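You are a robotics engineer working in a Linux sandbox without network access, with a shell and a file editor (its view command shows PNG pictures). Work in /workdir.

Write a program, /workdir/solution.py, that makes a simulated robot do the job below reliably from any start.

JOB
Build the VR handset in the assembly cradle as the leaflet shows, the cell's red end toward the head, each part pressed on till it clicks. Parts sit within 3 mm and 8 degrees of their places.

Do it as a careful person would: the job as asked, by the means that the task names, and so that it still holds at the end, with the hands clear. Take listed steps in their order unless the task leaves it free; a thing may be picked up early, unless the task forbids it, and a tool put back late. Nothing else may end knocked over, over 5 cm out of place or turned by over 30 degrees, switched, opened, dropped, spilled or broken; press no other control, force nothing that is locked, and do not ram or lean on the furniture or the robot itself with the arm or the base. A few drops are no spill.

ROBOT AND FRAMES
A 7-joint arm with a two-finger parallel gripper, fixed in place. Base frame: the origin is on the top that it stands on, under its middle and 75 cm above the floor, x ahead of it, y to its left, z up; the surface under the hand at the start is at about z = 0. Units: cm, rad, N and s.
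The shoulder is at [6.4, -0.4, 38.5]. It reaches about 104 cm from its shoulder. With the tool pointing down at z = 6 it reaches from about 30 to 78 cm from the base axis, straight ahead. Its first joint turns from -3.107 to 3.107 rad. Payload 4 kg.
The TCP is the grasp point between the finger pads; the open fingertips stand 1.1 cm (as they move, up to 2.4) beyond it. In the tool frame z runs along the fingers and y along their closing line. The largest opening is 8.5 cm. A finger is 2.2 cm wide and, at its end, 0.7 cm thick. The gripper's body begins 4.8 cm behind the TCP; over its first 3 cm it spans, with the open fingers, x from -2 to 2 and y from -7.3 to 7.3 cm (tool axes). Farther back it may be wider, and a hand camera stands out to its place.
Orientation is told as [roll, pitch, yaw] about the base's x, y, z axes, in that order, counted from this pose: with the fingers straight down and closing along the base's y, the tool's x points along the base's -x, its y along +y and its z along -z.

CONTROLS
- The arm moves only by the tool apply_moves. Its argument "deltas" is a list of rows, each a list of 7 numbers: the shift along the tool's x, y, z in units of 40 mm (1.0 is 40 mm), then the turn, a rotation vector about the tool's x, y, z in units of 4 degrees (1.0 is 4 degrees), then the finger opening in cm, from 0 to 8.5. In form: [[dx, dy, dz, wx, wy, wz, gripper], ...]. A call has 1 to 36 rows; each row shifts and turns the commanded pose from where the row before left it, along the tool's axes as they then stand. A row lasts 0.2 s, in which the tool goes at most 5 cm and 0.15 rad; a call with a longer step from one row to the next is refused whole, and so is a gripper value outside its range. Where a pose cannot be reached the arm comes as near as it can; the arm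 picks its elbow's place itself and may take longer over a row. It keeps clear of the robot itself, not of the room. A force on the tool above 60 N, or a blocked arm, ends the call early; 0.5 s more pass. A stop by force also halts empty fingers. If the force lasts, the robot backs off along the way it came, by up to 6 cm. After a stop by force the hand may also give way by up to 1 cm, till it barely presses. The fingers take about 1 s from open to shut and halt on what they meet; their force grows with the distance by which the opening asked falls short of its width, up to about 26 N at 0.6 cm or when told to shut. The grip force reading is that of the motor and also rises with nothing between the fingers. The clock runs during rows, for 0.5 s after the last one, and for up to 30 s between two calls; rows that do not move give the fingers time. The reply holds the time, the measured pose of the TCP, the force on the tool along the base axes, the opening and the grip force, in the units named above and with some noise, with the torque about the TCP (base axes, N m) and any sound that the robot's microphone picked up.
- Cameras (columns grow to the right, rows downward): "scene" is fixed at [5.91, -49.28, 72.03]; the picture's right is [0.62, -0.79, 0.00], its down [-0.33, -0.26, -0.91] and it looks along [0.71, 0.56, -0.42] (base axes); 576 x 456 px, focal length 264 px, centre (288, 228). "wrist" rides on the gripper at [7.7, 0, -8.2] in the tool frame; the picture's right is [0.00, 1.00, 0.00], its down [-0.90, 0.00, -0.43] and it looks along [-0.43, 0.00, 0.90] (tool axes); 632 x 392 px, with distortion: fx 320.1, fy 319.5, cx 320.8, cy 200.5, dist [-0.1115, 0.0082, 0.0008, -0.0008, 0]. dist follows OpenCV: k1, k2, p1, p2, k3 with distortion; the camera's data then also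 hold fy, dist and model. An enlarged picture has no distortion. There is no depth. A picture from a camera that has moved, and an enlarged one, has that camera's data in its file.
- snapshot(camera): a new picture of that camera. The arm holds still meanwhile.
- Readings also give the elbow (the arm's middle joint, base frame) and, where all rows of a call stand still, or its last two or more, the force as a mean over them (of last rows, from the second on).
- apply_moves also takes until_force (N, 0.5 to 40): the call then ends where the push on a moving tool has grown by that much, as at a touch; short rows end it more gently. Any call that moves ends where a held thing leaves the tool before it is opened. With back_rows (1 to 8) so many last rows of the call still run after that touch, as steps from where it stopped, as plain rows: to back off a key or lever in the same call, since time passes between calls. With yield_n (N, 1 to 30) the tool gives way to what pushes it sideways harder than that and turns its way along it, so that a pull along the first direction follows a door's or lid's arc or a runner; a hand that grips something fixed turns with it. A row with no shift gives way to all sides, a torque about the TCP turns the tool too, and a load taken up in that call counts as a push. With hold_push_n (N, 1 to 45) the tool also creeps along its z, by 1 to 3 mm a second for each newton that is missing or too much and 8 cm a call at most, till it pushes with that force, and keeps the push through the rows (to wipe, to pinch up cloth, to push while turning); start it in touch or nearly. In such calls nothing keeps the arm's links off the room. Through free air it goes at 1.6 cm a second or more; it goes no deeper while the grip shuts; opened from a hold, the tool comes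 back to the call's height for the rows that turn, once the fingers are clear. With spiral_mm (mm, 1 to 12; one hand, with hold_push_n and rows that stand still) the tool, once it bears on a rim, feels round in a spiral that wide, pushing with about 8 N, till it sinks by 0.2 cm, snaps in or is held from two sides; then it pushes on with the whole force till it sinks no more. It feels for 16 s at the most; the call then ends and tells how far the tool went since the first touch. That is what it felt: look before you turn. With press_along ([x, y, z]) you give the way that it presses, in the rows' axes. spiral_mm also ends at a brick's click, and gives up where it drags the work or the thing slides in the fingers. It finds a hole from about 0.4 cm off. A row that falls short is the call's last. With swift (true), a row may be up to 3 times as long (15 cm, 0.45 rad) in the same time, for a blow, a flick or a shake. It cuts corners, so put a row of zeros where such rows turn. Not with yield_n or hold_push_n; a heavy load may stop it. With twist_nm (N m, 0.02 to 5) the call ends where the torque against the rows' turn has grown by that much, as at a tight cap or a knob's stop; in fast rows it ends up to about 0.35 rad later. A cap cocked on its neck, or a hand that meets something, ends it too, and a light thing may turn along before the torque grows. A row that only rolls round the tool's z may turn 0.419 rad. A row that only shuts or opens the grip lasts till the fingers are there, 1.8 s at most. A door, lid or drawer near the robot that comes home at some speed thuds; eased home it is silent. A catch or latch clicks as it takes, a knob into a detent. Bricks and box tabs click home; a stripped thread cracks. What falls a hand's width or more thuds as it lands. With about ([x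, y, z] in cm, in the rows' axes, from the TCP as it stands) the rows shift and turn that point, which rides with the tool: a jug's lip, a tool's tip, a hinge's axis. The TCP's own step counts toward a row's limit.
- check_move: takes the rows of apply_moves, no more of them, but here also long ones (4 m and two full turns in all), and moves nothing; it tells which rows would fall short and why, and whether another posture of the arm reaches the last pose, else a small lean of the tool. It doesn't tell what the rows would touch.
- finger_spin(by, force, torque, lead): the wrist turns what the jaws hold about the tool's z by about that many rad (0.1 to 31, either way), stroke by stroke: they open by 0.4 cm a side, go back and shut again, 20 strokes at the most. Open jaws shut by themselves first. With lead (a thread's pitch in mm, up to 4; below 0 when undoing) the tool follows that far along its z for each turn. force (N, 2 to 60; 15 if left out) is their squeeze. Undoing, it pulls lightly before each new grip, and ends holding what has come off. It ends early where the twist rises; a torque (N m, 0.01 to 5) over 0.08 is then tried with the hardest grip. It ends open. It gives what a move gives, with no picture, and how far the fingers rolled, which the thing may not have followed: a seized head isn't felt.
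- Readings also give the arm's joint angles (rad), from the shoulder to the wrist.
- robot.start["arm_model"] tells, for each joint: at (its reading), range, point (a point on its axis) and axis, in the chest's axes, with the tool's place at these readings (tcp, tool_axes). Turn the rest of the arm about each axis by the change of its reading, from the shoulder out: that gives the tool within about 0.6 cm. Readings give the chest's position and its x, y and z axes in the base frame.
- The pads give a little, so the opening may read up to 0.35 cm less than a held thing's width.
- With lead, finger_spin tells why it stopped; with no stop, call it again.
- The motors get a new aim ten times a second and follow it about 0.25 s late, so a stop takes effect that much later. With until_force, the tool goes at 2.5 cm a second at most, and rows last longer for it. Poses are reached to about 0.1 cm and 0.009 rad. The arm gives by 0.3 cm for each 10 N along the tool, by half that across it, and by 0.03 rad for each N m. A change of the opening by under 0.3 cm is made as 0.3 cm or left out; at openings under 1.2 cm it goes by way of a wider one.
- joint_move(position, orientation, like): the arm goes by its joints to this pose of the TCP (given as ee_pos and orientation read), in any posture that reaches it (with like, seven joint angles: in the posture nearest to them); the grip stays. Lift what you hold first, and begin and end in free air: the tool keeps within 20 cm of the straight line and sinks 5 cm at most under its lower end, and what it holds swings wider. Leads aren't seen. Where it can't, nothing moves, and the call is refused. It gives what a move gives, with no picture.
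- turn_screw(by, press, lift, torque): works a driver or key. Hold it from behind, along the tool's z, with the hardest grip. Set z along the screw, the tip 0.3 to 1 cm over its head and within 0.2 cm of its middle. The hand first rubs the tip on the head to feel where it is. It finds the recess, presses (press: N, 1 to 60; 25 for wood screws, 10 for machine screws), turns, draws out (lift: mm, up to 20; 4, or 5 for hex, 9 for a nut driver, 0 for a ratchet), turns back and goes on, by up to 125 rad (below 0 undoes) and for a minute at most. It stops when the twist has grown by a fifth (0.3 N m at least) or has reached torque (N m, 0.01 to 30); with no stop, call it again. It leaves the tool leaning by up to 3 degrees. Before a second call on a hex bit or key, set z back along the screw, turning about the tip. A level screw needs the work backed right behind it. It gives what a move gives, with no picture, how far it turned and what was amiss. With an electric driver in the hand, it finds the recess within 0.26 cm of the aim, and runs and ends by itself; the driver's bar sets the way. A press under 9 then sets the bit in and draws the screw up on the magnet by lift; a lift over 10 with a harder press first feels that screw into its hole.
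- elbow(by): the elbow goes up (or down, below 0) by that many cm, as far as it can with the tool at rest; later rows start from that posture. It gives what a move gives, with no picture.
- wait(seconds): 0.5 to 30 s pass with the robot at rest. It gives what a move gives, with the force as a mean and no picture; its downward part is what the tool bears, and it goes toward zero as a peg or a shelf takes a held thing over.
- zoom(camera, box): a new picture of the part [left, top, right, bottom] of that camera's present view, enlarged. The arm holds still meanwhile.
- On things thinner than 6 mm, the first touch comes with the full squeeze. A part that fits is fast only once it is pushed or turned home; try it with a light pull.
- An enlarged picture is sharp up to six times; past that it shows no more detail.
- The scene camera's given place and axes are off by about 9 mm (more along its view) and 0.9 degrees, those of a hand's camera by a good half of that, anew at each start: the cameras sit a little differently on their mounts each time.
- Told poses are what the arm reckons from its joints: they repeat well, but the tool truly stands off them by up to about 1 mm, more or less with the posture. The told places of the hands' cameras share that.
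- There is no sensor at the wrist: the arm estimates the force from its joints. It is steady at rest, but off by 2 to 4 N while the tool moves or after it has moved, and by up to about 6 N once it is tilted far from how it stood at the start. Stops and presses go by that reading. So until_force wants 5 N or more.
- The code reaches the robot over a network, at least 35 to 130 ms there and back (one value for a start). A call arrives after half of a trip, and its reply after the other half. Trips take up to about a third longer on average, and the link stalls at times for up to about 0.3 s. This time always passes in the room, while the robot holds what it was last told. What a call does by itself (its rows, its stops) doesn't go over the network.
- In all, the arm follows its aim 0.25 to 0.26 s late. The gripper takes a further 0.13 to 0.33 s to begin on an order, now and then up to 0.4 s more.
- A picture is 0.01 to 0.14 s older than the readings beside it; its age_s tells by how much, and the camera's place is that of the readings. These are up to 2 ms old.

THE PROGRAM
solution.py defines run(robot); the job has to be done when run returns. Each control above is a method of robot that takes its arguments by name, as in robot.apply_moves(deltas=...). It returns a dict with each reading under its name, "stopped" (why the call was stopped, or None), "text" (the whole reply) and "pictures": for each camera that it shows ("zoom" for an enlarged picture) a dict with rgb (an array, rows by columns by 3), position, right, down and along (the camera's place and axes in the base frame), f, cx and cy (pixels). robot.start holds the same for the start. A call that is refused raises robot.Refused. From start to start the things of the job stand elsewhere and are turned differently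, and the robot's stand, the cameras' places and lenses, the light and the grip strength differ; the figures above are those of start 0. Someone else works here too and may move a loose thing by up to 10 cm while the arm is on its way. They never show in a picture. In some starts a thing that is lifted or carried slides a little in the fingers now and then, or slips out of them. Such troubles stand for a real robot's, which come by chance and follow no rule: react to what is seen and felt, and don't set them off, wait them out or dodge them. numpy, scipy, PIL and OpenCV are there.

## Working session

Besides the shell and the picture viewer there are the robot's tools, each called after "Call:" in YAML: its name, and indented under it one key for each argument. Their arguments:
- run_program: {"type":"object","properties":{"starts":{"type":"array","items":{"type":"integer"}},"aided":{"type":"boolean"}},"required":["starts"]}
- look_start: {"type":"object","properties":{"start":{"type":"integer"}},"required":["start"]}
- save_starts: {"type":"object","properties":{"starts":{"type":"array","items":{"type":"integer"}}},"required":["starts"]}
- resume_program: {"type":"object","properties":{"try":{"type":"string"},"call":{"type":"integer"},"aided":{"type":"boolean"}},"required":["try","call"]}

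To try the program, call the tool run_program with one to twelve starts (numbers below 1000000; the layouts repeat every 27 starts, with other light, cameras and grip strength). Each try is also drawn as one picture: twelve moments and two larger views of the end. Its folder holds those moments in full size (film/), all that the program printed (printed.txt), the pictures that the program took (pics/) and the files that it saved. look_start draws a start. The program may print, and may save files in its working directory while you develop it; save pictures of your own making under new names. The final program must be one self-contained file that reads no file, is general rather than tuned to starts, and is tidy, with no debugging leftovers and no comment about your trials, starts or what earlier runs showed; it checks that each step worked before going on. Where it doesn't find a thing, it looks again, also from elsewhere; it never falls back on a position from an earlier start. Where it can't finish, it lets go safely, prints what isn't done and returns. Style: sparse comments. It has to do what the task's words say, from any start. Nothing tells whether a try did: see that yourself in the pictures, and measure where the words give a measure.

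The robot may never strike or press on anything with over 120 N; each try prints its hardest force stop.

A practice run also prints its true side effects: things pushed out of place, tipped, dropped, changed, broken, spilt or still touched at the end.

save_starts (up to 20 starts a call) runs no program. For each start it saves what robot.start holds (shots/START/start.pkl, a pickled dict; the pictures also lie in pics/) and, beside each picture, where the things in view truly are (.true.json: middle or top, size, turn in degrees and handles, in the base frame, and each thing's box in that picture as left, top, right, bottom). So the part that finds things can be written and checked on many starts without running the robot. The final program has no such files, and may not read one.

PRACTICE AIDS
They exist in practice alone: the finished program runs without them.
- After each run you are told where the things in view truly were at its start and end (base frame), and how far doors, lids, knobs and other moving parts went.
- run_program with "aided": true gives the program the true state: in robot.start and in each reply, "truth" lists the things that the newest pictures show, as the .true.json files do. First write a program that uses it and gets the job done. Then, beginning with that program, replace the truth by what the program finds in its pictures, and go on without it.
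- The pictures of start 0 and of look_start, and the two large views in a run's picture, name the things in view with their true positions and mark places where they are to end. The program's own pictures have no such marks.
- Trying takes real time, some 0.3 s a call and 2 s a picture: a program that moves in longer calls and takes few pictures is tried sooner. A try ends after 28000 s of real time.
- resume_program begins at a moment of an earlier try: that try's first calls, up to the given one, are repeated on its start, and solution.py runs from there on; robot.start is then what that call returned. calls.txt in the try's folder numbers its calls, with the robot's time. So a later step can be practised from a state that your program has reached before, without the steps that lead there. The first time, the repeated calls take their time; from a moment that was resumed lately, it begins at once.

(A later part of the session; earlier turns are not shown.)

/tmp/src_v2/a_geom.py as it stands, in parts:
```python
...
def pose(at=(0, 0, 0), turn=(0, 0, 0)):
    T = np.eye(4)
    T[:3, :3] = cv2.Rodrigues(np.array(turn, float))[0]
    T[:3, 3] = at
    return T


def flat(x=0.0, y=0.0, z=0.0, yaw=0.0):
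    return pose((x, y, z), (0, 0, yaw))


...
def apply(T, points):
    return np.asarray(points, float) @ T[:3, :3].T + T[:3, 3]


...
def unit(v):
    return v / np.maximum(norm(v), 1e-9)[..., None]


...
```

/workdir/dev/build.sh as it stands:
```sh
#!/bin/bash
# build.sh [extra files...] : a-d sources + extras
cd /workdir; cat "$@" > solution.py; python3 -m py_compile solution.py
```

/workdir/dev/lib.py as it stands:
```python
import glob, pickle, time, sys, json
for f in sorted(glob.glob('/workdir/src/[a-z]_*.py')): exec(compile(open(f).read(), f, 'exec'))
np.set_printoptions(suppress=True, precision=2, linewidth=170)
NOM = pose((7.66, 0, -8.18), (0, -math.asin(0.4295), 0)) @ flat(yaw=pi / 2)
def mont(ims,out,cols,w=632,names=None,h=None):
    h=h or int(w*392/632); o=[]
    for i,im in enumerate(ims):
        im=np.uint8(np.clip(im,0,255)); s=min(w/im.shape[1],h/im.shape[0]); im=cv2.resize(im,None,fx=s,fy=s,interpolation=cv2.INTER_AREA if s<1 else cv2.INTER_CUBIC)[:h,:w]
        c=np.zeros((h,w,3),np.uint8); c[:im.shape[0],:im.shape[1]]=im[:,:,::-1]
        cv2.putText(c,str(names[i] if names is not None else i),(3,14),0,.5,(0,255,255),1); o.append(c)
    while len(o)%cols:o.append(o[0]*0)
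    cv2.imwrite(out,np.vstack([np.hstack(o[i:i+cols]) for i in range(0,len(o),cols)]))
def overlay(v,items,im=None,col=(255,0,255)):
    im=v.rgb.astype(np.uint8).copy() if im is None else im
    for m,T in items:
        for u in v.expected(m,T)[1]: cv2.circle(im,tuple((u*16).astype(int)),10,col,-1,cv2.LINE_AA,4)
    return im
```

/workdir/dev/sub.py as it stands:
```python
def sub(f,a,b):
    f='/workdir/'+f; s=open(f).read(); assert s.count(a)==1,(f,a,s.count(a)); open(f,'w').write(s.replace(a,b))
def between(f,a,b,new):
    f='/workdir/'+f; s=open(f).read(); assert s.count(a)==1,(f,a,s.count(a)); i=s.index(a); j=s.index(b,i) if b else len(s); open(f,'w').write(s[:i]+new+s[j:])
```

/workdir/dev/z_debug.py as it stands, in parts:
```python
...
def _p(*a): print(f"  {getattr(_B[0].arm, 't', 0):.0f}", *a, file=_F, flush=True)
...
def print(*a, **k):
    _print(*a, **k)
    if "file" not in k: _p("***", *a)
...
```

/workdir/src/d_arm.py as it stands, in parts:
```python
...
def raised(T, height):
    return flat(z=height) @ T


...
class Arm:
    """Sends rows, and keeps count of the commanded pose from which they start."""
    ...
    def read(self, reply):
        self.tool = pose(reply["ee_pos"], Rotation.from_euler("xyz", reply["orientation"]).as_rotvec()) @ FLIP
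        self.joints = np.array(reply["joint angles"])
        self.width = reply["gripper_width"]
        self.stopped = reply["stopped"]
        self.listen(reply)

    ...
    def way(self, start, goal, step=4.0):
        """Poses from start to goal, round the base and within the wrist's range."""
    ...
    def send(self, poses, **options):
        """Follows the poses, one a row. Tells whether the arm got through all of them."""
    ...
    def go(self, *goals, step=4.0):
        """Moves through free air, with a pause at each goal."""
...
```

Call:
run_program:
  starts: [79,68,80,54,58,65]

```text
start 79: the program ran to its end; ended at 277 s after 158 calls; force stops 0; side effects: none; picture: runs/030_start79/film.png
truly, at the start (base frame, cm): lower shell middle [59.9, 26.6, 1.0], turned 104.0 degrees; circuit board middle [34.0, 17.5, 2.1], turned -95.0 degrees; stick module middle [41.8, 22.5, 1.2], turned 97.0 degrees; face plate middle [32.5, 17.1, 0.9], turned 159.0 degrees; thumb cap middle [52.1, 18.2, 0.8], turned -3.0 degrees; battery cell middle [30.0, 4.2, 0.7], turned 112.0 degrees; battery cover middle [47.1, 6.3, 0.8], turned 45.0 degrees
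truly, at the end (base frame, cm): lower shell middle [59.9, 26.6, 1.0], turned 104.0 degrees; circuit board middle [58.1, 16.3, 3.9], turned 133.0 degrees; square key middle [16.6, 32.1, 1.0], turned 12.0 degrees; face plate middle [56.6, 16.3, 0.9], turned 49.0 degrees; battery cell middle [30.0, 4.2, 0.7], turned 112.0 degrees; battery cover middle [47.1, 6.3, 0.8], turned 45.0 degrees; parts rest middle [16.5, 21.5, 0.8], turned 0.0 degrees; leaflet middle [45.3, 45.5, 14.2], turned 2.0 degrees; label printer plug middle [-0.5, 61.5, 3.2], turned 180.0 degrees
lower shell: the circuit board does not come off the face plate
lower shell: the circuit board does not come off the face plate
lower shell: the circuit board does not come off the face plate
Stopped, as the circuit board is nowhere to be seen. Not fitted: lower shell, circuit board, stick module, first key, second key, face plate, thumb cap, cell, battery cover.
cpu 58

start 68: the program crashed; ended at 225 s after 119 calls; force stops 0; side effects: hc shell is still touched; picture: runs/030_start68/film.png
truly, at the start (base frame, cm): lower shell middle [48.9, -46.3, 1.0], turned 155.0 degrees; circuit board middle [18.8, -21.2, 2.1], turned -117.0 degrees; stick module middle [37.1, -20.7, 1.2], turned 135.0 degrees; face plate middle [17.6, -18.2, 0.9], turned -11.0 degrees; battery cell middle [36.0, -12.2, 1.0], turned 158.0 degrees; battery cover middle [57.9, -33.9, 0.8], turned 126.0 degrees; leaflet middle [64.9, -18.0, 14.2], turned -51.0 degrees; parts rest middle [23.3, -7.1, 0.8], turned -45.0 degrees
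truly, at the end (base frame, cm): lower shell middle [45.0, -18.8, 2.2], turned -45.0 degrees; circuit board middle [29.3, -28.3, 0.7], turned -56.0 degrees; stick module middle [37.1, -20.7, 1.2], turned 135.0 degrees; square key middle [30.4, -1.9, 1.0], turned -104.0 degrees; face plate middle [36.7, -35.1, 0.9], turned -160.0 degrees; thumb cap middle [32.5, -6.5, 0.8], turned 153.0 degrees; battery cell middle [36.0, -12.2, 1.0], turned 158.0 degrees; battery cover middle [57.9, -33.9, 0.8], turned 126.0 degrees; leaflet middle [64.9, -18.0, 14.2], turned -51.0 degrees; parts rest middle [23.3, -7.1, 0.8], turned -45.0 degrees; blue binder middle [74.2, -48.1, 9.2], turned -45.0 degrees
lower shell: stopped in row 22: the held thing left the tool; the commanded pose is now the measured one
cpu 41
Traceback (most recent call last):
  File "solution.py", line 1858, in run
    try: _run(robot)
         ~~~~^^^^^^^
  File "solution.py", line 1795, in run
    builder.build()
    ~~~~~~~~~~~~~^^
  File "solution.py", line 1414, in build
    self.advance(part)
    ~~~~~~~~~~~~^^^^^^
  File "solution.py", line 1437, in advance
    return {"fit": self.fit, "park": self.park, "strip": self.strip}[move.purpose](move)
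           ~~~~~~~~~~~~~~~~~~~~~~~~~~~~~~~~~~~~~~~~~~~~~~~~~~~~~~~~~~~~~~~~~~~~~~~^^^^^^
  File "solution.py", line 1696, in fit
    if self.insert(part, tool):
       ~~~~~~~~~~~^^^^^^^^^^^^
  File "solution.py", line 1711, in insert
    arm.feel(raised(tool, 0.65), step=0.4)
    ~~~~~~~~^^^^^^^^^^^^^^^^^^^^^^^^^^^^^^
  File "solution.py", line 1810, in g
    r = f(*a, **k); after(r, sys._getframe(1).f_code.co_name, *a, **k); return r
                    ~~~~~^^^^^^^^^^^^^^^^^^^^^^^^^^^^^^^^^^^^^^^^^^^^^
TypeError: <lambda>() got an unexpected keyword argument 'step'

start 80: the program crashed; ended at 87 s after 53 calls; force stops 0; side effects: hc shell is still touched; picture: runs/030_start80/film.png
truly, at the start (base frame, cm): lower shell middle [65.7, -3.6, 1.0], turned 133.0 degrees; circuit board middle [14.9, 27.5, 0.7], turned 84.0 degrees; stick module middle [32.7, 27.1, 1.2], turned -160.0 degrees; square key middle [36.1, 21.7, 1.0], turned 55.0 degrees; square key middle [47.3, 10.9, 1.0], turned 88.0 degrees; face plate middle [72.4, 17.1, 0.9], turned 34.0 degrees; thumb cap middle [25.9, 18.2, 0.8], turned 42.0 degrees; battery cell middle [43.0, 17.2, 1.3], turned -135.0 degrees; battery cover middle [81.2, -0.5, 0.8], turned -121.0 degrees; label printer plug middle [9.5, 51.5, 3.2], turned 180.0 degrees; ballpoint pen middle [28.6, 64.1, 6.4], turned -180.0 degrees; ballpoint pen middle [28.7, 66.5, 6.4], turned 180.0 degrees; pen pot middle [29.5, 65.0, 4.9], turned 180.0 degrees; label printer cord middle [10.9, 61.1, 1.6]; parts rest middle [26.5, 11.5, 0.8], turned 0.0 degrees; leaflet middle [62.0, 37.2, 14.2], turned 0.0 degrees
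truly, at the end (base frame, cm): lower shell middle [50.3, 18.5, 2.2], turned 0.0 degrees; circuit board middle [14.9, 27.5, 0.7], turned 84.0 degrees; square key middle [36.1, 21.7, 1.0], turned 55.0 degrees; square key middle [47.3, 10.9, 1.0], turned 88.0 degrees; face plate middle [72.4, 17.1, 0.9], turned 34.0 degrees; battery cell middle [44.9, 2.7, 0.7], turned -91.0 degrees; battery cover middle [81.2, -0.5, 0.8], turned -121.0 degrees; leaflet middle [62.0, 37.2, 14.2], turned 0.0 degrees; parts rest middle [26.5, 11.5, 0.8], turned 0.0 degrees; blue binder middle [91.5, 18.5, 9.2], turned 0.0 degrees
cpu 20
Traceback (most recent call last):
  File "solution.py", line 1858, in run
    try: _run(robot)
         ~~~~^^^^^^^
  File "solution.py", line 1795, in run
    builder.build()
    ~~~~~~~~~~~~~^^
  File "solution.py", line 1414, in build
    self.advance(part)
    ~~~~~~~~~~~~^^^^^^
  File "solution.py", line 1437, in advance
    return {"fit": self.fit, "park": self.park, "strip": self.strip}[move.purpose](move)
           ~~~~~~~~~~~~~~~~~~~~~~~~~~~~~~~~~~~~~~~~~~~~~~~~~~~~~~~~~~~~~~~~~~~~~~~^^^^^^
  File "solution.py", line 1696, in fit
    if self.insert(part, tool):
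       ~~~~~~~~~~~^^^^^^^^^^^^
  File "solution.py", line 1711, in insert
    arm.feel(raised(tool, 0.65), step=0.4)
    ~~~~~~~~^^^^^^^^^^^^^^^^^^^^^^^^^^^^^^
  File "solution.py", line 1810, in g
    r = f(*a, **k); after(r, sys._getframe(1).f_code.co_name, *a, **k); return r
                    ~~~~~^^^^^^^^^^^^^^^^^^^^^^^^^^^^^^^^^^^^^^^^^^^^^
TypeError: <lambda>() got an unexpected keyword argument 'step'

start 54: the program crashed; ended at 76 s after 40 calls; force stops 0; side effects: hc shell is still touched; picture: runs/030_start54/film.png
truly, at the start (base frame, cm): lower shell middle [64.8, 1.1, 1.0], turned 111.0 degrees; circuit board middle [31.7, 34.1, 0.7], turned -29.0 degrees; stick module middle [26.1, 17.4, 1.2], turned 17.0 degrees; square key middle [50.0, 22.9, 1.0], turned 96.0 degrees; square key middle [21.3, 19.2, 1.0], turned 159.0 degrees; face plate middle [28.6, 27.5, 0.9], turned 22.0 degrees; thumb cap middle [42.0, 1.9, 0.8], turned 65.0 degrees; battery cell middle [45.0, 9.1, 0.7], turned -131.0 degrees; battery cover middle [74.2, 13.2, 0.8], turned 92.0 degrees
truly, at the end (base frame, cm): lower shell middle [40.2, 18.5, 2.3], turned 0.0 degrees; circuit board middle [31.7, 34.1, 0.7], turned -29.0 degrees; stick module middle [26.1, 17.4, 1.2], turned 17.0 degrees; square key middle [50.0, 22.9, 1.0], turned 96.0 degrees; square key middle [21.3, 19.2, 1.0], turned 159.0 degrees; face plate middle [28.6, 27.5, 0.9], turned 22.0 degrees; thumb cap middle [42.0, 1.9, 0.8], turned 65.0 degrees; battery cell middle [45.0, 9.1, 0.7], turned -131.0 degrees; battery cover middle [74.2, 13.2, 0.8], turned 92.0 degrees; leaflet middle [57.6, 36.1, 14.2], turned -3.0 degrees; parts rest middle [16.5, 11.5, 0.8], turned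 0.0 degrees; blue binder middle [81.5, 18.5, 9.2], turned 0.0 degrees
cpu 19
Traceback (most recent call last):
  File "solution.py", line 1858, in run
    try: _run(robot)
         ~~~~^^^^^^^
  File "solution.py", line 1795, in run
    builder.build()
    ~~~~~~~~~~~~~^^
  File "solution.py", line 1414, in build
    self.advance(part)
    ~~~~~~~~~~~~^^^^^^
  File "solution.py", line 1437, in advance
    return {"fit": self.fit, "park": self.park, "strip": self.strip}[move.purpose](move)
           ~~~~~~~~~~~~~~~~~~~~~~~~~~~~~~~~~~~~~~~~~~~~~~~~~~~~~~~~~~~~~~~~~~~~~~~^^^^^^
  File "solution.py", line 1696, in fit
    if self.insert(part, tool):
       ~~~~~~~~~~~^^^^^^^^^^^^
  File "solution.py", line 1711, in insert
    arm.feel(raised(tool, 0.65), step=0.4)
    ~~~~~~~~^^^^^^^^^^^^^^^^^^^^^^^^^^^^^^
  File "solution.py", line 1810, in g
    r = f(*a, **k); after(r, sys._getframe(1).f_code.co_name, *a, **k); return r
                    ~~~~~^^^^^^^^^^^^^^^^^^^^^^^^^^^^^^^^^^^^^^^^^^^^^
TypeError: <lambda>() got an unexpected keyword argument 'step'

start 58: the program crashed; ended at 104 s after 57 calls; force stops 0; side effects: hc shell is still touched; picture: runs/030_start58/film.png
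truly, at the start (base frame, cm): lower shell middle [54.8, 3.3, 1.0], turned -54.0 degrees; circuit board middle [19.9, 30.8, 1.6], turned 149.0 degrees; stick module middle [36.2, 31.6, 1.2], turned 103.0 degrees; square key middle [4.4, 22.1, 1.0], turned 70.0 degrees; square key middle [28.4, 32.0, 1.0], turned -85.0 degrees; face plate middle [25.8, 14.4, 0.9], turned -113.0 degrees; battery cell middle [37.4, 13.8, 0.7], turned -36.0 degrees; battery cover middle [58.4, 25.7, 0.8], turned -161.0 degrees; blue binder middle [76.5, 23.5, 9.2], turned 0.0 degrees; leaflet middle [52.7, 41.0, 14.2], turned -2.0 degrees; green binder middle [80.9, 23.5, 9.2], turned 0.0 degrees; orange binder middle [85.3, 23.5, 9.2], turned 0.0 degrees; red binder middle [89.7, 23.5, 9.2], turned 0.0 degrees
truly, at the end (base frame, cm): lower shell middle [35.1, 23.6, 2.2], turned 0.0 degrees; circuit board middle [19.9, 30.8, 1.6], turned 149.0 degrees; stick module middle [36.2, 31.6, 1.2], turned 103.0 degrees; square key middle [4.4, 22.1, 1.0], turned 70.0 degrees; square key middle [28.4, 32.0, 1.0], turned -85.0 degrees; face plate middle [25.8, 14.4, 0.9], turned -113.0 degrees; battery cell middle [37.4, 13.8, 0.7], turned -36.0 degrees; battery cover middle [58.4, 25.7, 0.8], turned -161.0 degrees; leaflet middle [52.7, 41.0, 14.2], turned -2.0 degrees; parts rest middle [11.5, 16.5, 0.8], turned 0.0 degrees; blue binder middle [76.5, 23.5, 9.2], turned 0.0 degrees
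lower shell: the lower shell is not where it was
cpu 26
Traceback (most recent call last):
  File "solution.py", line 1858, in run
    try: _run(robot)
         ~~~~^^^^^^^
  File "solution.py", line 1795, in run
    builder.build()
    ~~~~~~~~~~~~~^^
  File "solution.py", line 1414, in build
    self.advance(part)
    ~~~~~~~~~~~~^^^^^^
  File "solution.py", line 1437, in advance
    return {"fit": self.fit, "park": self.park, "strip": self.strip}[move.purpose](move)
           ~~~~~~~~~~~~~~~~~~~~~~~~~~~~~~~~~~~~~~~~~~~~~~~~~~~~~~~~~~~~~~~~~~~~~~~^^^^^^
  File "solution.py", line 1696, in fit
    if self.insert(part, tool):
       ~~~~~~~~~~~^^^^^^^^^^^^
  File "solution.py", line 1711, in insert
    arm.feel(raised(tool, 0.65), step=0.4)
    ~~~~~~~~^^^^^^^^^^^^^^^^^^^^^^^^^^^^^^
  File "solution.py", line 1810, in g
    r = f(*a, **k); after(r, sys._getframe(1).f_code.co_name, *a, **k); return r
                    ~~~~~^^^^^^^^^^^^^^^^^^^^^^^^^^^^^^^^^^^^^^^^^^^^^
TypeError: <lambda>() got an unexpected keyword argument 'step'

start 65: the program crashed; ended at 75 s after 44 calls; force stops 0; side effects: hc shell is still touched; picture: runs/030_start65/film.png
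truly, at the start (base frame, cm): lower shell middle [35.9, -39.1, 1.0], turned 10.0 degrees; circuit board middle [35.1, 6.9, 0.7], turned -157.0 degrees; stick module middle [53.8, -15.1, 1.2], turned -151.0 degrees; square key middle [40.8, 3.3, 1.0], turned -54.0 degrees; square key middle [45.9, -8.3, 1.0], turned 162.0 degrees; face plate middle [30.0, -14.4, 1.0], turned 56.0 degrees; thumb cap middle [20.9, -18.4, 0.8], turned 126.0 degrees; battery cell middle [31.9, -24.5, 0.7], turned 43.0 degrees; battery cover middle [56.5, -30.6, 0.8], turned -143.0 degrees
truly, at the end (base frame, cm): lower shell middle [41.4, -15.3, 2.2], turned -45.0 degrees; circuit board middle [35.1, 6.9, 0.7], turned -157.0 degrees; stick module middle [53.8, -15.1, 1.2], turned -151.0 degrees; square key middle [40.8, 3.3, 1.0], turned -54.0 degrees; square key middle [45.9, -8.3, 1.0], turned 162.0 degrees; face plate middle [30.0, -14.4, 1.0], turned 56.0 degrees; thumb cap middle [20.9, -18.4, 0.8], turned 126.0 degrees; battery cell middle [31.9, -24.5, 0.7], turned 43.0 degrees; battery cover middle [56.5, -30.6, 0.8], turned -143.0 degrees; leaflet middle [63.9, -11.9, 14.2], turned -44.0 degrees; parts rest middle [19.8, -3.5, 0.8], turned -45.0 degrees; blue binder middle [70.7, -44.5, 9.2], turned -45.0 degrees
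cpu 19
Traceback (most recent call last):
  File "solution.py", line 1858, in run
    try: _run(robot)
         ~~~~^^^^^^^
  File "solution.py", line 1795, in run
    builder.build()
    ~~~~~~~~~~~~~^^
  File "solution.py", line 1414, in build
    self.advance(part)
    ~~~~~~~~~~~~^^^^^^
  File "solution.py", line 1437, in advance
    return {"fit": self.fit, "park": self.park, "strip": self.strip}[move.purpose](move)
           ~~~~~~~~~~~~~~~~~~~~~~~~~~~~~~~~~~~~~~~~~~~~~~~~~~~~~~~~~~~~~~~~~~~~~~~^^^^^^
  File "solution.py", line 1696, in fit
    if self.insert(part, tool):
       ~~~~~~~~~~~^^^^^^^^^^^^
  File "solution.py", line 1711, in insert
    arm.feel(raised(tool, 0.65), step=0.4)
    ~~~~~~~~^^^^^^^^^^^^^^^^^^^^^^^^^^^^^^
  File "solution.py", line 1810, in g
    r = f(*a, **k); after(r, sys._getframe(1).f_code.co_name, *a, **k); return r
                    ~~~~~^^^^^^^^^^^^^^^^^^^^^^^^^^^^^^^^^^^^^^^^^^^^^
TypeError: <lambda>() got an unexpected keyword argument 'step'
```

```bash
cd /workdir && python3 - <<'E'
exec(open('/workdir/dev/sub.py').read())
sub('dev/z_debug.py','after(r, sys._getframe(1).f_code.co_name, *a, **k); return r','''
        try: after(r, sys._getframe(1).f_code.co_name, *a)
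        except Exception as e: _p("DEBUG ERROR", name, repr(e))
        return r''')
E
grep -v "recognise\|look at\|seat_fits\|sight" runs/030_start79/trace.txt | head -60| cut -c1-170; echo;  grep -A22 "MOVE circuit board strip" runs/030_start68/trace.txt | grep -v "recognise\|look at\|seat_fits" | cut -c1-170
```

```text
  30 cal [40.2  28.58  0.  ] y-0.0 t0.0 [-0.03  0.19 -0.02 -0.88 -0.27 -0.05] 0.9988
  30 map_fixtures #10 leaflet 0.69 [45.22 45.79 -0.01] y1.7 t0.4
  30 map_fixtures #10 binders 0.72 [81.59 28.51  0.01] y-0.2 t0.1
  30 map_fixtures #10 stand 0.60 [19.89 55.35 -0.  ] y1.7 t0.1
  50 triangulate #15 circuit board 0.83 [34.1  17.54  1.44] y-95.3 t2.9
  58 triangulate #17 face plate 0.89 [32.59 17.16  0.08] y159.5 t0.3
  58 MOVE circuit board strip cost 13.1 open 4.2 blockers ['stick module'] held [ 0.9   0.   -3.23 -0.16  0.   -3.14]
  58 MOVE stick module park cost 6.3 open 3.1 blockers [] held [ 0.   -0.   -2.87  0.   -0.    1.57]
  80 pick at [42.48  0.56  6.45  1.13  0.    0.  ] j [ 0.18  0.94 -0.57  1.92  0.94  0.57  0.3 ]
  80 aim_grasp #18 stick module 0.91 [41.88 22.51  0.01] y7.3 t0.0 d [-0.04 -0.05  0.01 -0.    0.    0.19]
  83 pick feel left 0.13 z2.79 F[-0.8, 0.1, 0.1] w3.13 g0.1 
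  85 set_grip z2.80 F[-0.7, 0.1, 0.1] w1.6 g38.9    
  88 park at [41.58  0.41  5.75  1.17 -0.    0.  ] j [ 0.06  0.93 -0.51  1.96  0.93  0.51  0.32]
  88 in_hand #19 stick module 0.90 slip [-0.04 -0.01  0.   -0.03  0.02  0.47]
  91 lower feel left 0.13 z2.81 F[-0.9, 0.3, 3.4] w1.6 g38.5 
  92 set_grip z2.67 F[0.3, 0.9, 0.4] w2.79 g0.0    
  94 park #20 stick module 0.85 [44.23 16.53  0.01] y0.2 t0.0 d [ 0.03 -0.04  0.01 -0.01 -0.    0.19]
  94 MOVE circuit board strip cost 3.1 open 4.2 blockers [] held [ 0.9   0.   -3.23 -0.16  0.   -3.14]
  102 pick at [32.12  0.53  8.18 -2.19  0.03 -0.07] j [ 0.46  0.71 -0.05  2.35 -0.51  0.01 -1.65]
  102 aim_grasp #21 circuit board 0.88 [34.14 17.55  1.45] y-95.2 t2.4 d [-0.02  0.04  0.   -0.43  0.13  0.14]
  105 pick feel left 0.06 z4.56 F[-1.1, -0.1, -0.6] w4.2 g0.1 
  107 set_grip z4.69 F[0.7, 0.8, 0.6] w2.69 g38.5    
  113 strip at [42.43  0.55  7.61 -0.29  0.06  0.05] j [ 0.29  0.86 -0.32  1.88  0.37  0.52 -0.58]
  116 strip feel left 0.10 z4.70 F[0.0, 0.6, 3.0] w2.69 g38.6 
  118 strip feel left 5.86 z5.56 F[1.1, -4.9, 12.5] w0.53 g36.7 
  118 *** lower shell: the circuit board does not come off the face plate
  119 set_grip z5.37 F[-0.3, 0.1, 1.3] w0.0 g29.0   stopped in row 1: the held thing left the tool; the commanded pose is now the measured one 
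  127 triangulate #24 circuit board 0.85 [41.08 22.14  1.66] y15.7 t4.6
  127 MOVE circuit board strip cost 1.9 open 4.2 blockers [] held [ 1.1  -0.   -3.02  0.   -0.   -3.14]
  132 pick at [42.21  0.55  8.31 -0.27  0.06 -0.05] j [ 0.41  0.78 -0.12  1.99  0.04  0.32 -0.26]
  132 aim_grasp #25 circuit board 0.85 [41.1  22.14  1.65] y15.6 t4.5 d [ 0.01 -0.01 -0.02 -0.19 -0.14 -0.07]
  136 pick feel left 0.05 z4.72 F[-0.1, 0.4, -0.7] w4.2 g0.0 
  137 set_grip z4.72 F[0.8, 0.1, -0.8] w2.69 g38.5    
  140 strip at [42.43  0.55  7.75 -0.27  0.06 -0.05] j [ 0.42  0.8  -0.11  1.99  0.04  0.32 -0.26]
  143 strip feel left 0.03 z4.76 F[-0.2, 0.7, -0.5] w2.69 g38.8 
  145 strip feel left 5.88 z5.75 F[0.6, -5.1, 13.0] w0.0 g28.9 
  145 *** lower shell: the circuit board does not come off the face plate
  146 set_grip z5.75 F[0.9, -5.7, 17.0] w0.0 g28.2    
  162 triangulate #31 circuit board 0.81 [40.69 22.46  1.62] y15.7 t4.6
  162 MOVE circuit board strip cost 1.9 open 4.2 blockers [] held [ 1.1  -0.   -3.02  0.   -0.   -3.14]
  168 pick at [42.12  0.56  8.26 -0.28  0.07 -0.05] j [ 0.43  0.78 -0.1   2.    0.01  0.32 -0.24]
  168 aim_grasp #32 circuit board 0.87 [40.71 22.48  1.61] y15.8 t4.5 d [ 0.03  0.01 -0.01 -0.14 -0.04  0.08]
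  172 pick feel left 0.06 z4.61 F[-0.2, 0.7, 0.9] w4.2 g0.1 
  174 set_grip z4.66 F[0.0, 0.9, 0.7] w2.69 g38.9    
  176 strip at [42.49  0.56  7.64 -0.28  0.06 -0.05] j [ 0.45  0.8  -0.09  1.99  0.01  0.3  -0.24]
  179 strip feel left 0.09 z4.68 F[-0.1, 0.8, -0.2] w2.69 g38.9 
  181 strip feel left 5.63 z4.80 F[0.7, -1.0, -0.6] w2.73 g38.8 
  181 *** lower shell: the circuit board does not come off the face plate
  182 set_grip z4.80 F[-0.3, -1.3, 0.6] w2.73 g38.5    
  185 let_go at [56.24  0.19  5.88 -0.19 -0.   -0.  ] j [ 0.2   1.01  0.01  1.42 -0.01  0.71 -0.18]
  186 lower feel left 3.31 z6.12 F[-0.8, 3.5, 4.8] w2.69 g38.8 
  189 set_grip z6.24 F[-0.2, 1.0, -1.9] w3.89 g0.0    
  276 *** Stopped, as the circuit board is nowhere to be seen. Not fitted: lower shell, circuit board, stick module, first key, second key, face plate, thumb cap, cell, b

  80 MOVE circuit board strip cost 1.3 open 4.2 blockers [] held [ 0.9  -0.   -3.23 -0.16  0.   -3.14]
  84 pick at [25.21 -1.08  8.35 -0.96  0.07 -0.01] j [-1.32  0.72 -0.2   2.5  -0.69 -0.09 -0.18]
  84 aim_grasp #21 circuit board 0.91 [ 18.86 -21.21   1.58] y-116.9 t3.7 d [-0.02 -0.03 -0.01 -0.25 -0.1   0.06]
  88 pick feel left 0.05 z4.71 F[1.1, 1.0, -0.2] w4.16 g0.0 
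  89 set_grip z4.77 F[1.5, 1.1, 1.5] w2.68 g34.2    
  96 strip at [43.41 -0.55  7.75  1.06 -0.02  0.07] j [-0.62  0.85 -0.14  1.83  0.25  0.55  0.83]
  99 strip feel left 0.05 z4.80 F[0.1, 1.3, 2.9] w2.68 g33.6 
  102 strip feel left 0.02 z4.78 F[1.5, 0.3, -0.4] w2.72 g33.8 
  104 set_grip z8.35 F[0.6, 1.6, -1.3] w2.72 g34.1    
  107 let_go at [38.36 -0.88  6.    0.1  -0.01  0.1 ] j [-0.8   0.84  0.11  1.98 -0.17  0.43  0.25]
  110 lower feel left 0.76 z3.74 F[0.0, -0.3, -1.0] w2.72 g33.8 
  112 set_grip z3.75 F[0.1, -0.4, -0.6] w3.92 g0.1    
  116 sight face plate ['0.73 [ 25.14 -27.87]', '0.73 [ 25.14 -27.87]', '0.73 [ 25.14 -27.87]']
--
  132 MOVE circuit board strip cost 0.7 open 4.2 blockers [] held [ 0.9  -0.   -3.23 -0.16  0.   -3.14]
  136 pick at [37.24 -0.9   8.34  0.05  0.04  0.06] j [-0.94  0.76 -0.02  2.05 -0.06  0.4   0.14]
  136 aim_grasp #28 circuit board 0.90 [ 28.57 -27.92   1.56] y-48.1 t3.5 d [-0.01 -0.03  0.   -0.18 -0.51  0.2 ]
  140 pick feel left 0.07 z4.68 F[0.7, 1.1, 0.3] w4.19 g0.1 
  141 set_grip z4.74 F[0.0, 0.2, -0.7] w2.68 g33.9    
  146 strip at [43.32 -0.55  7.63  1.14 -0.04  0.06] j [-0.68  0.86 -0.24  1.84  0.42  0.56  0.74]
  149 strip feel left 0.07 z4.75 F[0.6, 1.4, -0.1] w2.68 g33.9 
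  152 strip feel left 0.06 z4.69 F[0.4, 0.1, -1.5] w2.75 g33.8 
  154 set_grip z8.29 F[-0.9, 1.7, -0.8] w2.75 g34.1    
  158 let_go at [38.38 -0.88  6.    0.1  -0.01  0.1 ] j [-0.86  0.84  0.03  1.97 -0.04  0.43  0.13]
  161 lower feel left 0.69 z3.65 F[-0.9, 1.3, 0.2] w2.72 g33.6 
  162 set_grip z3.65 F[-1.0, 1.1, -0.4] w3.96 g0.0    
  166 sight face plate ['0.95 [ 36.69 -35.12]', '0.95 [ 36.69 -35.12]', '0.95 [ 36.69 -35.12]']
  172 sight circuit board ['0.67 [ 29.35 -28.26]']
  174 MOVE lower shell fit cost 1.3 open 5.1 blockers [] held [-0.3   0.   -2.89 -0.    0.   -3.14]
  182 pick at [63.59 -0.82  6.58 -2.75 -0.   -0.  ] j [-0.67  1.15  0.35  1.08 -0.39  0.97 -2.53]
  182 aim_grasp #33 lower shell 0.88 [ 48.98 -46.4    0.05] y155.3 t0.0 d [-0.08  0.06  0.06  0.    0.07 -0.01]
```

```bash
cd /workdir
grep -n " 10[5-9]\." runs/030_start79/calls.txt | cut -d: -f2;  grep -n " 8[7-9]\.\| 9[01]\." runs/030_start68/calls.txt | cut -d: -f2; cat > dev/x6_common.py <<'E'

np.set_printoptions(suppress=True, precision=2, linewidth=200)
class X:
    def __init__(self, robot):
        self.robot = robot
        if "arm_model" not in robot.start:
            robot.start["arm_model"] = {"point": [[6, 0, -20], [6, 0, 0]]}
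        self.arm = Arm(robot); self.arm.grip = 0 if robot.start["gripper_force"] > 5 else self.arm.width
        self.scene = robot.snapshot(camera="scene")["pictures"]["scene"]; self.ims = []
    def show(self, tag, pic=True):
        arm, s = self.arm, self.scene
        r = self.robot.wait(seconds=0.5); arm.read(r); T = {}
        if pic:
            p = np.array([s["right"], s["down"], s["along"]]) @ (apply(arm.tool, (0, 0, 3)) - s["position"]); u = p[:2] / p[2] * s["f"] + (s["cx"], s["cy"])
            a = self.robot.zoom(camera="scene", box=[int(v) for v in (u[0] - 32, u[1] - 24, u[0] + 32, u[1] + 24)])
            b = self.robot.zoom(camera="wrist", box=[120, 130, 520, 392])
            im = np.vstack([cv2.resize(np.uint8(q["pictures"]["zoom"]["rgb"]), (360, 250)) for q in (a, b)])[:, :, ::-1].copy()
            cv2.putText(im, tag, (3, 14), 0, .5, (0, 255, 255), 1); self.ims.append(im)
            ims = self.ims + [im * 0] * (-len(self.ims) % 4)
            cv2.imwrite("m.png", np.vstack([np.hstack(ims[i:i + 4]) for i in range(0, len(ims), 4)]))
            T = {t["name"]: t for q in (a, b) for t in q.get("truth") or []}
        print(tag, "z%.2f" % arm.tool[2, 3], "F", r["wrist_force"], "M", r["torque"], "w", arm.width, *[f"{n[:4]} {T[n]['centre']} y{T[n]['yaw']} t{T[n]['tilt']}" for n in ("circuit board", "face plate") if n in T])
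        return T
def about(point, turn): return pose(point, turn) @ pose(-np.array(point))
E
cat > dev/x6.py <<'E'
def run(robot):
    x = X(robot); arm = x.arm
    T = x.show("start"); b, p = np.array(T["circuit board"]["centre"]), np.array(T["face plate"]["centre"])
    d = unit((p - b) * (1, 1, 0)); axis = np.cross((0, 0, 1), d); far = p * (1, 1, 0) + 2.9 * d
    home = arm.aim
    tilted = about(far, 0.45 * axis) @ home
    arm.go(raised(home, 1), raised(tilted, 0.5), step=1); x.show("tilted")
    for k in (0.1, 0.2, 0.3, 0.45):
        at = apply(about(far, (0.45 - k) * axis), b); now = apply(about(far, 0.45 * axis), b)
        arm.send(arm.way(arm.aim, pose(at - now) @ tilted, 0.15), until_force=30); x.show(f"bend {k}")
    arm.send(arm.way(arm.aim, raised(arm.aim, -0.5), 0.15), until_force=30); x.show("more")
    arm.send(arm.way(arm.aim, raised(arm.aim, 4), 0.5)); x.show("lifted")
E
dev/build.sh src/[a-e]*.py dev/x6_common.py dev/x6.py
```

```text
51 105.3 s apply_moves
52 107.4 s apply_moves
53 109.0 s apply_moves
46 87.9 s apply_moves
47 89.3 s apply_moves
48 91.0 s apply_moves
```

Call:
resume_program:
  try: "030_start79"
  call: 52
  aided: true

```text
start 79: the program crashed; ended at 111 s after 5 calls; force stops 0; side effects: hc board is still touched; picture: runs/031_start79/film.png
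truly, at the start (base frame, cm): lower shell middle [59.9, 26.6, 1.0], turned 104.0 degrees; circuit board middle [34.0, 17.5, 2.1], turned -95.0 degrees; stick module middle [41.8, 22.5, 1.2], turned 97.0 degrees; face plate middle [32.5, 17.1, 0.9], turned 159.0 degrees; thumb cap middle [52.1, 18.2, 0.8], turned -3.0 degrees; battery cell middle [30.0, 4.2, 0.7], turned 112.0 degrees; battery cover middle [47.1, 6.3, 0.8], turned 45.0 degrees
truly, at the end (base frame, cm): lower shell middle [59.9, 26.6, 1.0], turned 104.0 degrees; circuit board middle [33.6, 17.4, 3.6], turned -95.0 degrees; stick module middle [44.2, 16.6, 1.2], turned 90.0 degrees; square key middle [16.6, 32.1, 1.0], turned 12.0 degrees; square key middle [35.5, 36.4, 1.0], turned 147.0 degrees; face plate middle [32.3, 17.0, 2.1], turned 159.0 degrees; thumb cap middle [52.1, 18.2, 0.8], turned -3.0 degrees; battery cell middle [30.0, 4.2, 0.7], turned 112.0 degrees; battery cover middle [47.1, 6.3, 0.8], turned 45.0 degrees; parts rest middle [16.5, 21.5, 0.8], turned 0.0 degrees; leaflet middle [45.3, 45.5, 14.2], turned 2.0 degrees
start z4.67 F [0.5, -0.2, 0.7] M [-0.1, 0.15, 0.08] w 2.73 circ [34.1, 17.5, 2.2] y-95.0 t4 face [32.6, 17.1, 1.0] y159.0 t1
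Traceback (most recent call last):
  File "solution.py", line 888, in run
    arm.go(raised(home, 1), raised(tilted, 0.5), step=1); x.show("tilted")
    ~~~~~~^^^^^^^^^^^^^^^^^^^^^^^^^^^^^^^^^^^^^^^^^^^^^^
  File "solution.py", line 591, in go
    raise Setback("the arm fell short of a pose")
<run_path>.Setback: the arm fell short of a pose
```

```bash
cd /workdir && cat >> dev/x6_common.py <<'E'
def carry(x):
    arm = x.arm; at = (56, -3) if arm.tool[1, 3] > 0 else (36, -33)
    goal = flat(*at, 0, 1.0 if at[1] > -10 else 0.5) @ flat(*-arm.aim[:2, 3]) @ arm.aim
    arm.go(raised(arm.aim, 5), raised(goal, 5), goal, step=2)
    T = x.show("start"); b, p = np.array(T["circuit board"]["centre"]), np.array(T["face plate"]["centre"])
    d = unit((p - b) * (1, 1, 0))
    return b, p, d, np.cross((0, 0, 1), d), T
E
python3 - <<'E'
exec(open('/workdir/dev/sub.py').read())
between('dev/x6.py','    T = x.show("start")','    home =','    b, p, d, axis, T = carry(x); far = p * (1, 1, 0) + 2.9 * d\n')
E
dev/build.sh src/[a-e]*.py dev/x6_common.py dev/x6.py
```

```text
(no output)
```

Call:
resume_program:
  try: "030_start79"
  call: 52
  aided: true

```text
start 79: the program crashed; ended at 109 s after 2 calls; force stops 0; side effects: none; picture: runs/032_start79/film.png
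truly, at the start (base frame, cm): lower shell middle [59.9, 26.6, 1.0], turned 104.0 degrees; circuit board middle [34.0, 17.5, 2.1], turned -95.0 degrees; stick module middle [41.8, 22.5, 1.2], turned 97.0 degrees; face plate middle [32.5, 17.1, 0.9], turned 159.0 degrees; thumb cap middle [52.1, 18.2, 0.8], turned -3.0 degrees; battery cell middle [30.0, 4.2, 0.7], turned 112.0 degrees; battery cover middle [47.1, 6.3, 0.8], turned 45.0 degrees
truly, at the end (base frame, cm): lower shell middle [59.9, 26.6, 1.0], turned 104.0 degrees; circuit board middle [34.5, 17.1, 2.2], turned -96.0 degrees; stick module middle [44.2, 16.6, 1.2], turned 90.0 degrees; square key middle [16.6, 32.1, 1.0], turned 12.0 degrees; square key middle [35.5, 36.4, 1.0], turned 147.0 degrees; face plate middle [33.0, 16.7, 0.9], turned 158.0 degrees; thumb cap middle [52.1, 18.2, 0.8], turned -3.0 degrees; battery cell middle [30.0, 4.2, 0.7], turned 112.0 degrees; battery cover middle [47.1, 6.3, 0.8], turned 45.0 degrees; parts rest middle [16.5, 21.5, 0.8], turned 0.0 degrees; leaflet middle [45.3, 45.5, 14.2], turned 2.0 degrees
Traceback (most recent call last):
  File "solution.py", line 891, in run
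    b, p, d, axis, T = carry(x); far = p * (1, 1, 0) + 2.9 * d
                       ~~~~~^^^
  File "solution.py", line 885, in carry
    arm.go(raised(arm.aim, 5), raised(goal, 5), goal, step=2)
    ~~~~~~^^^^^^^^^^^^^^^^^^^^^^^^^^^^^^^^^^^^^^^^^^^^^^^^^^^
  File "solution.py", line 587, in go
    raise Setback(self.stopped)
<run_path>.Setback: stopped in row 5: the held thing left the tool; the commanded pose is now the measured one
```

View /workdir/runs/032_start79/m.png

```text
The path /workdir/runs/032_start79/m.png does not exist. Please provide a valid path.
```

Call:
resume_program:
  try: "030_start79"
  call: 52
  aided: true

```text
start 79: the program ran to its end; ended at 137 s after 33 calls; force stops 0; side effects: none; picture: runs/033_start79/film.png
truly, at the start (base frame, cm): lower shell middle [59.9, 26.6, 1.0], turned 104.0 degrees; circuit board middle [34.0, 17.5, 2.1], turned -95.0 degrees; stick module middle [41.8, 22.5, 1.2], turned 97.0 degrees; face plate middle [32.5, 17.1, 0.9], turned 159.0 degrees; thumb cap middle [52.1, 18.2, 0.8], turned -3.0 degrees; battery cell middle [30.0, 4.2, 0.7], turned 112.0 degrees; battery cover middle [47.1, 6.3, 0.8], turned 45.0 degrees
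truly, at the end (base frame, cm): lower shell middle [59.9, 26.6, 1.0], turned 104.0 degrees; circuit board middle [56.4, -0.7, 2.2], turned -48.0 degrees; face plate middle [55.7, -2.2, 0.9], turned -153.0 degrees; thumb cap middle [52.1, 18.2, 0.8], turned -3.0 degrees; battery cell middle [30.0, 4.2, 0.7], turned 112.0 degrees; battery cover middle [47.1, 6.3, 0.8], turned 45.0 degrees; blue binder middle [81.5, 28.5, 9.2], turned 0.0 degrees; green binder middle [85.9, 28.5, 9.2], turned 0.0 degrees
start z4.69 F [1.5, 0.4, 1.1] M [-0.19, 0.23, 0.25] w 2.69 circ [55.2, -2.2, 2.2] y-38.0 t4 face [54.7, -3.7, 1.0] y-143.0 t1
tilted z6.33 F [1.6, 0.8, -1.1] M [-0.04, 0.35, 0.12] w 2.69 circ [54.7, -3.5, 4.3] y-37.0 t29 face [54.5, -4.4, 2.5] y-145.0 t25
bend 0.1 z5.58 F [1.4, 0.5, 0.9] M [-0.22, 0.53, 0.16] w 2.73 circ [54.9, -3.2, 3.5] y-39.0 t24 face [54.6, -4.2, 1.7] y-145.0 t19
bend 0.2 z5.39 F [0.0, -4.1, 12.1] M [-0.39, 0.82, 0.28] w 2.73 circ [55.0, -3.1, 3.2] y-38.0 t19 face [54.6, -4.2, 1.5] y-143.0 t15
bend 0.3 z4.89 F [1.6, 0.0, -0.4] M [0.04, 0.32, 0.23] w 0.0 circ [56.0, -1.2, 2.2] y-46.0 t4 face [55.4, -2.7, 0.9] y-151.0 t0
bend 0.45 z4.77 F [-0.2, -1.4, 13.3] M [0.0, 0.4, 0.33] w 0.0 circ [56.3, -0.8, 2.2] y-47.0 t5 face [55.6, -2.3, 0.9] y-152.0 t0
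more z4.67 F [0.3, -0.2, 17.4] M [0.15, 0.2, 0.21] w 0.0 circ [56.4, -0.8, 2.2] y-48.0 t5 face [55.7, -2.2, 0.9] y-153.0 t0
lifted z7.84 F [1.2, 0.0, -0.8] M [-0.02, 0.15, 0.22] w 0.0 circ [56.4, -0.7, 2.2] y-48.0 t5 face [55.7, -2.2, 0.9] y-153.0 t0
```

```bash
cd /workdir && rm -f view/a.png; python3 dev/dbg.py 3 500 030_79:21r,23r,24r,25r,31r,32r 030_68:23r,24r,25r; ls runs/033_start79
```

```text
calls.txt
film
film.png
m.png
pics
printed.txt
solution.py
```

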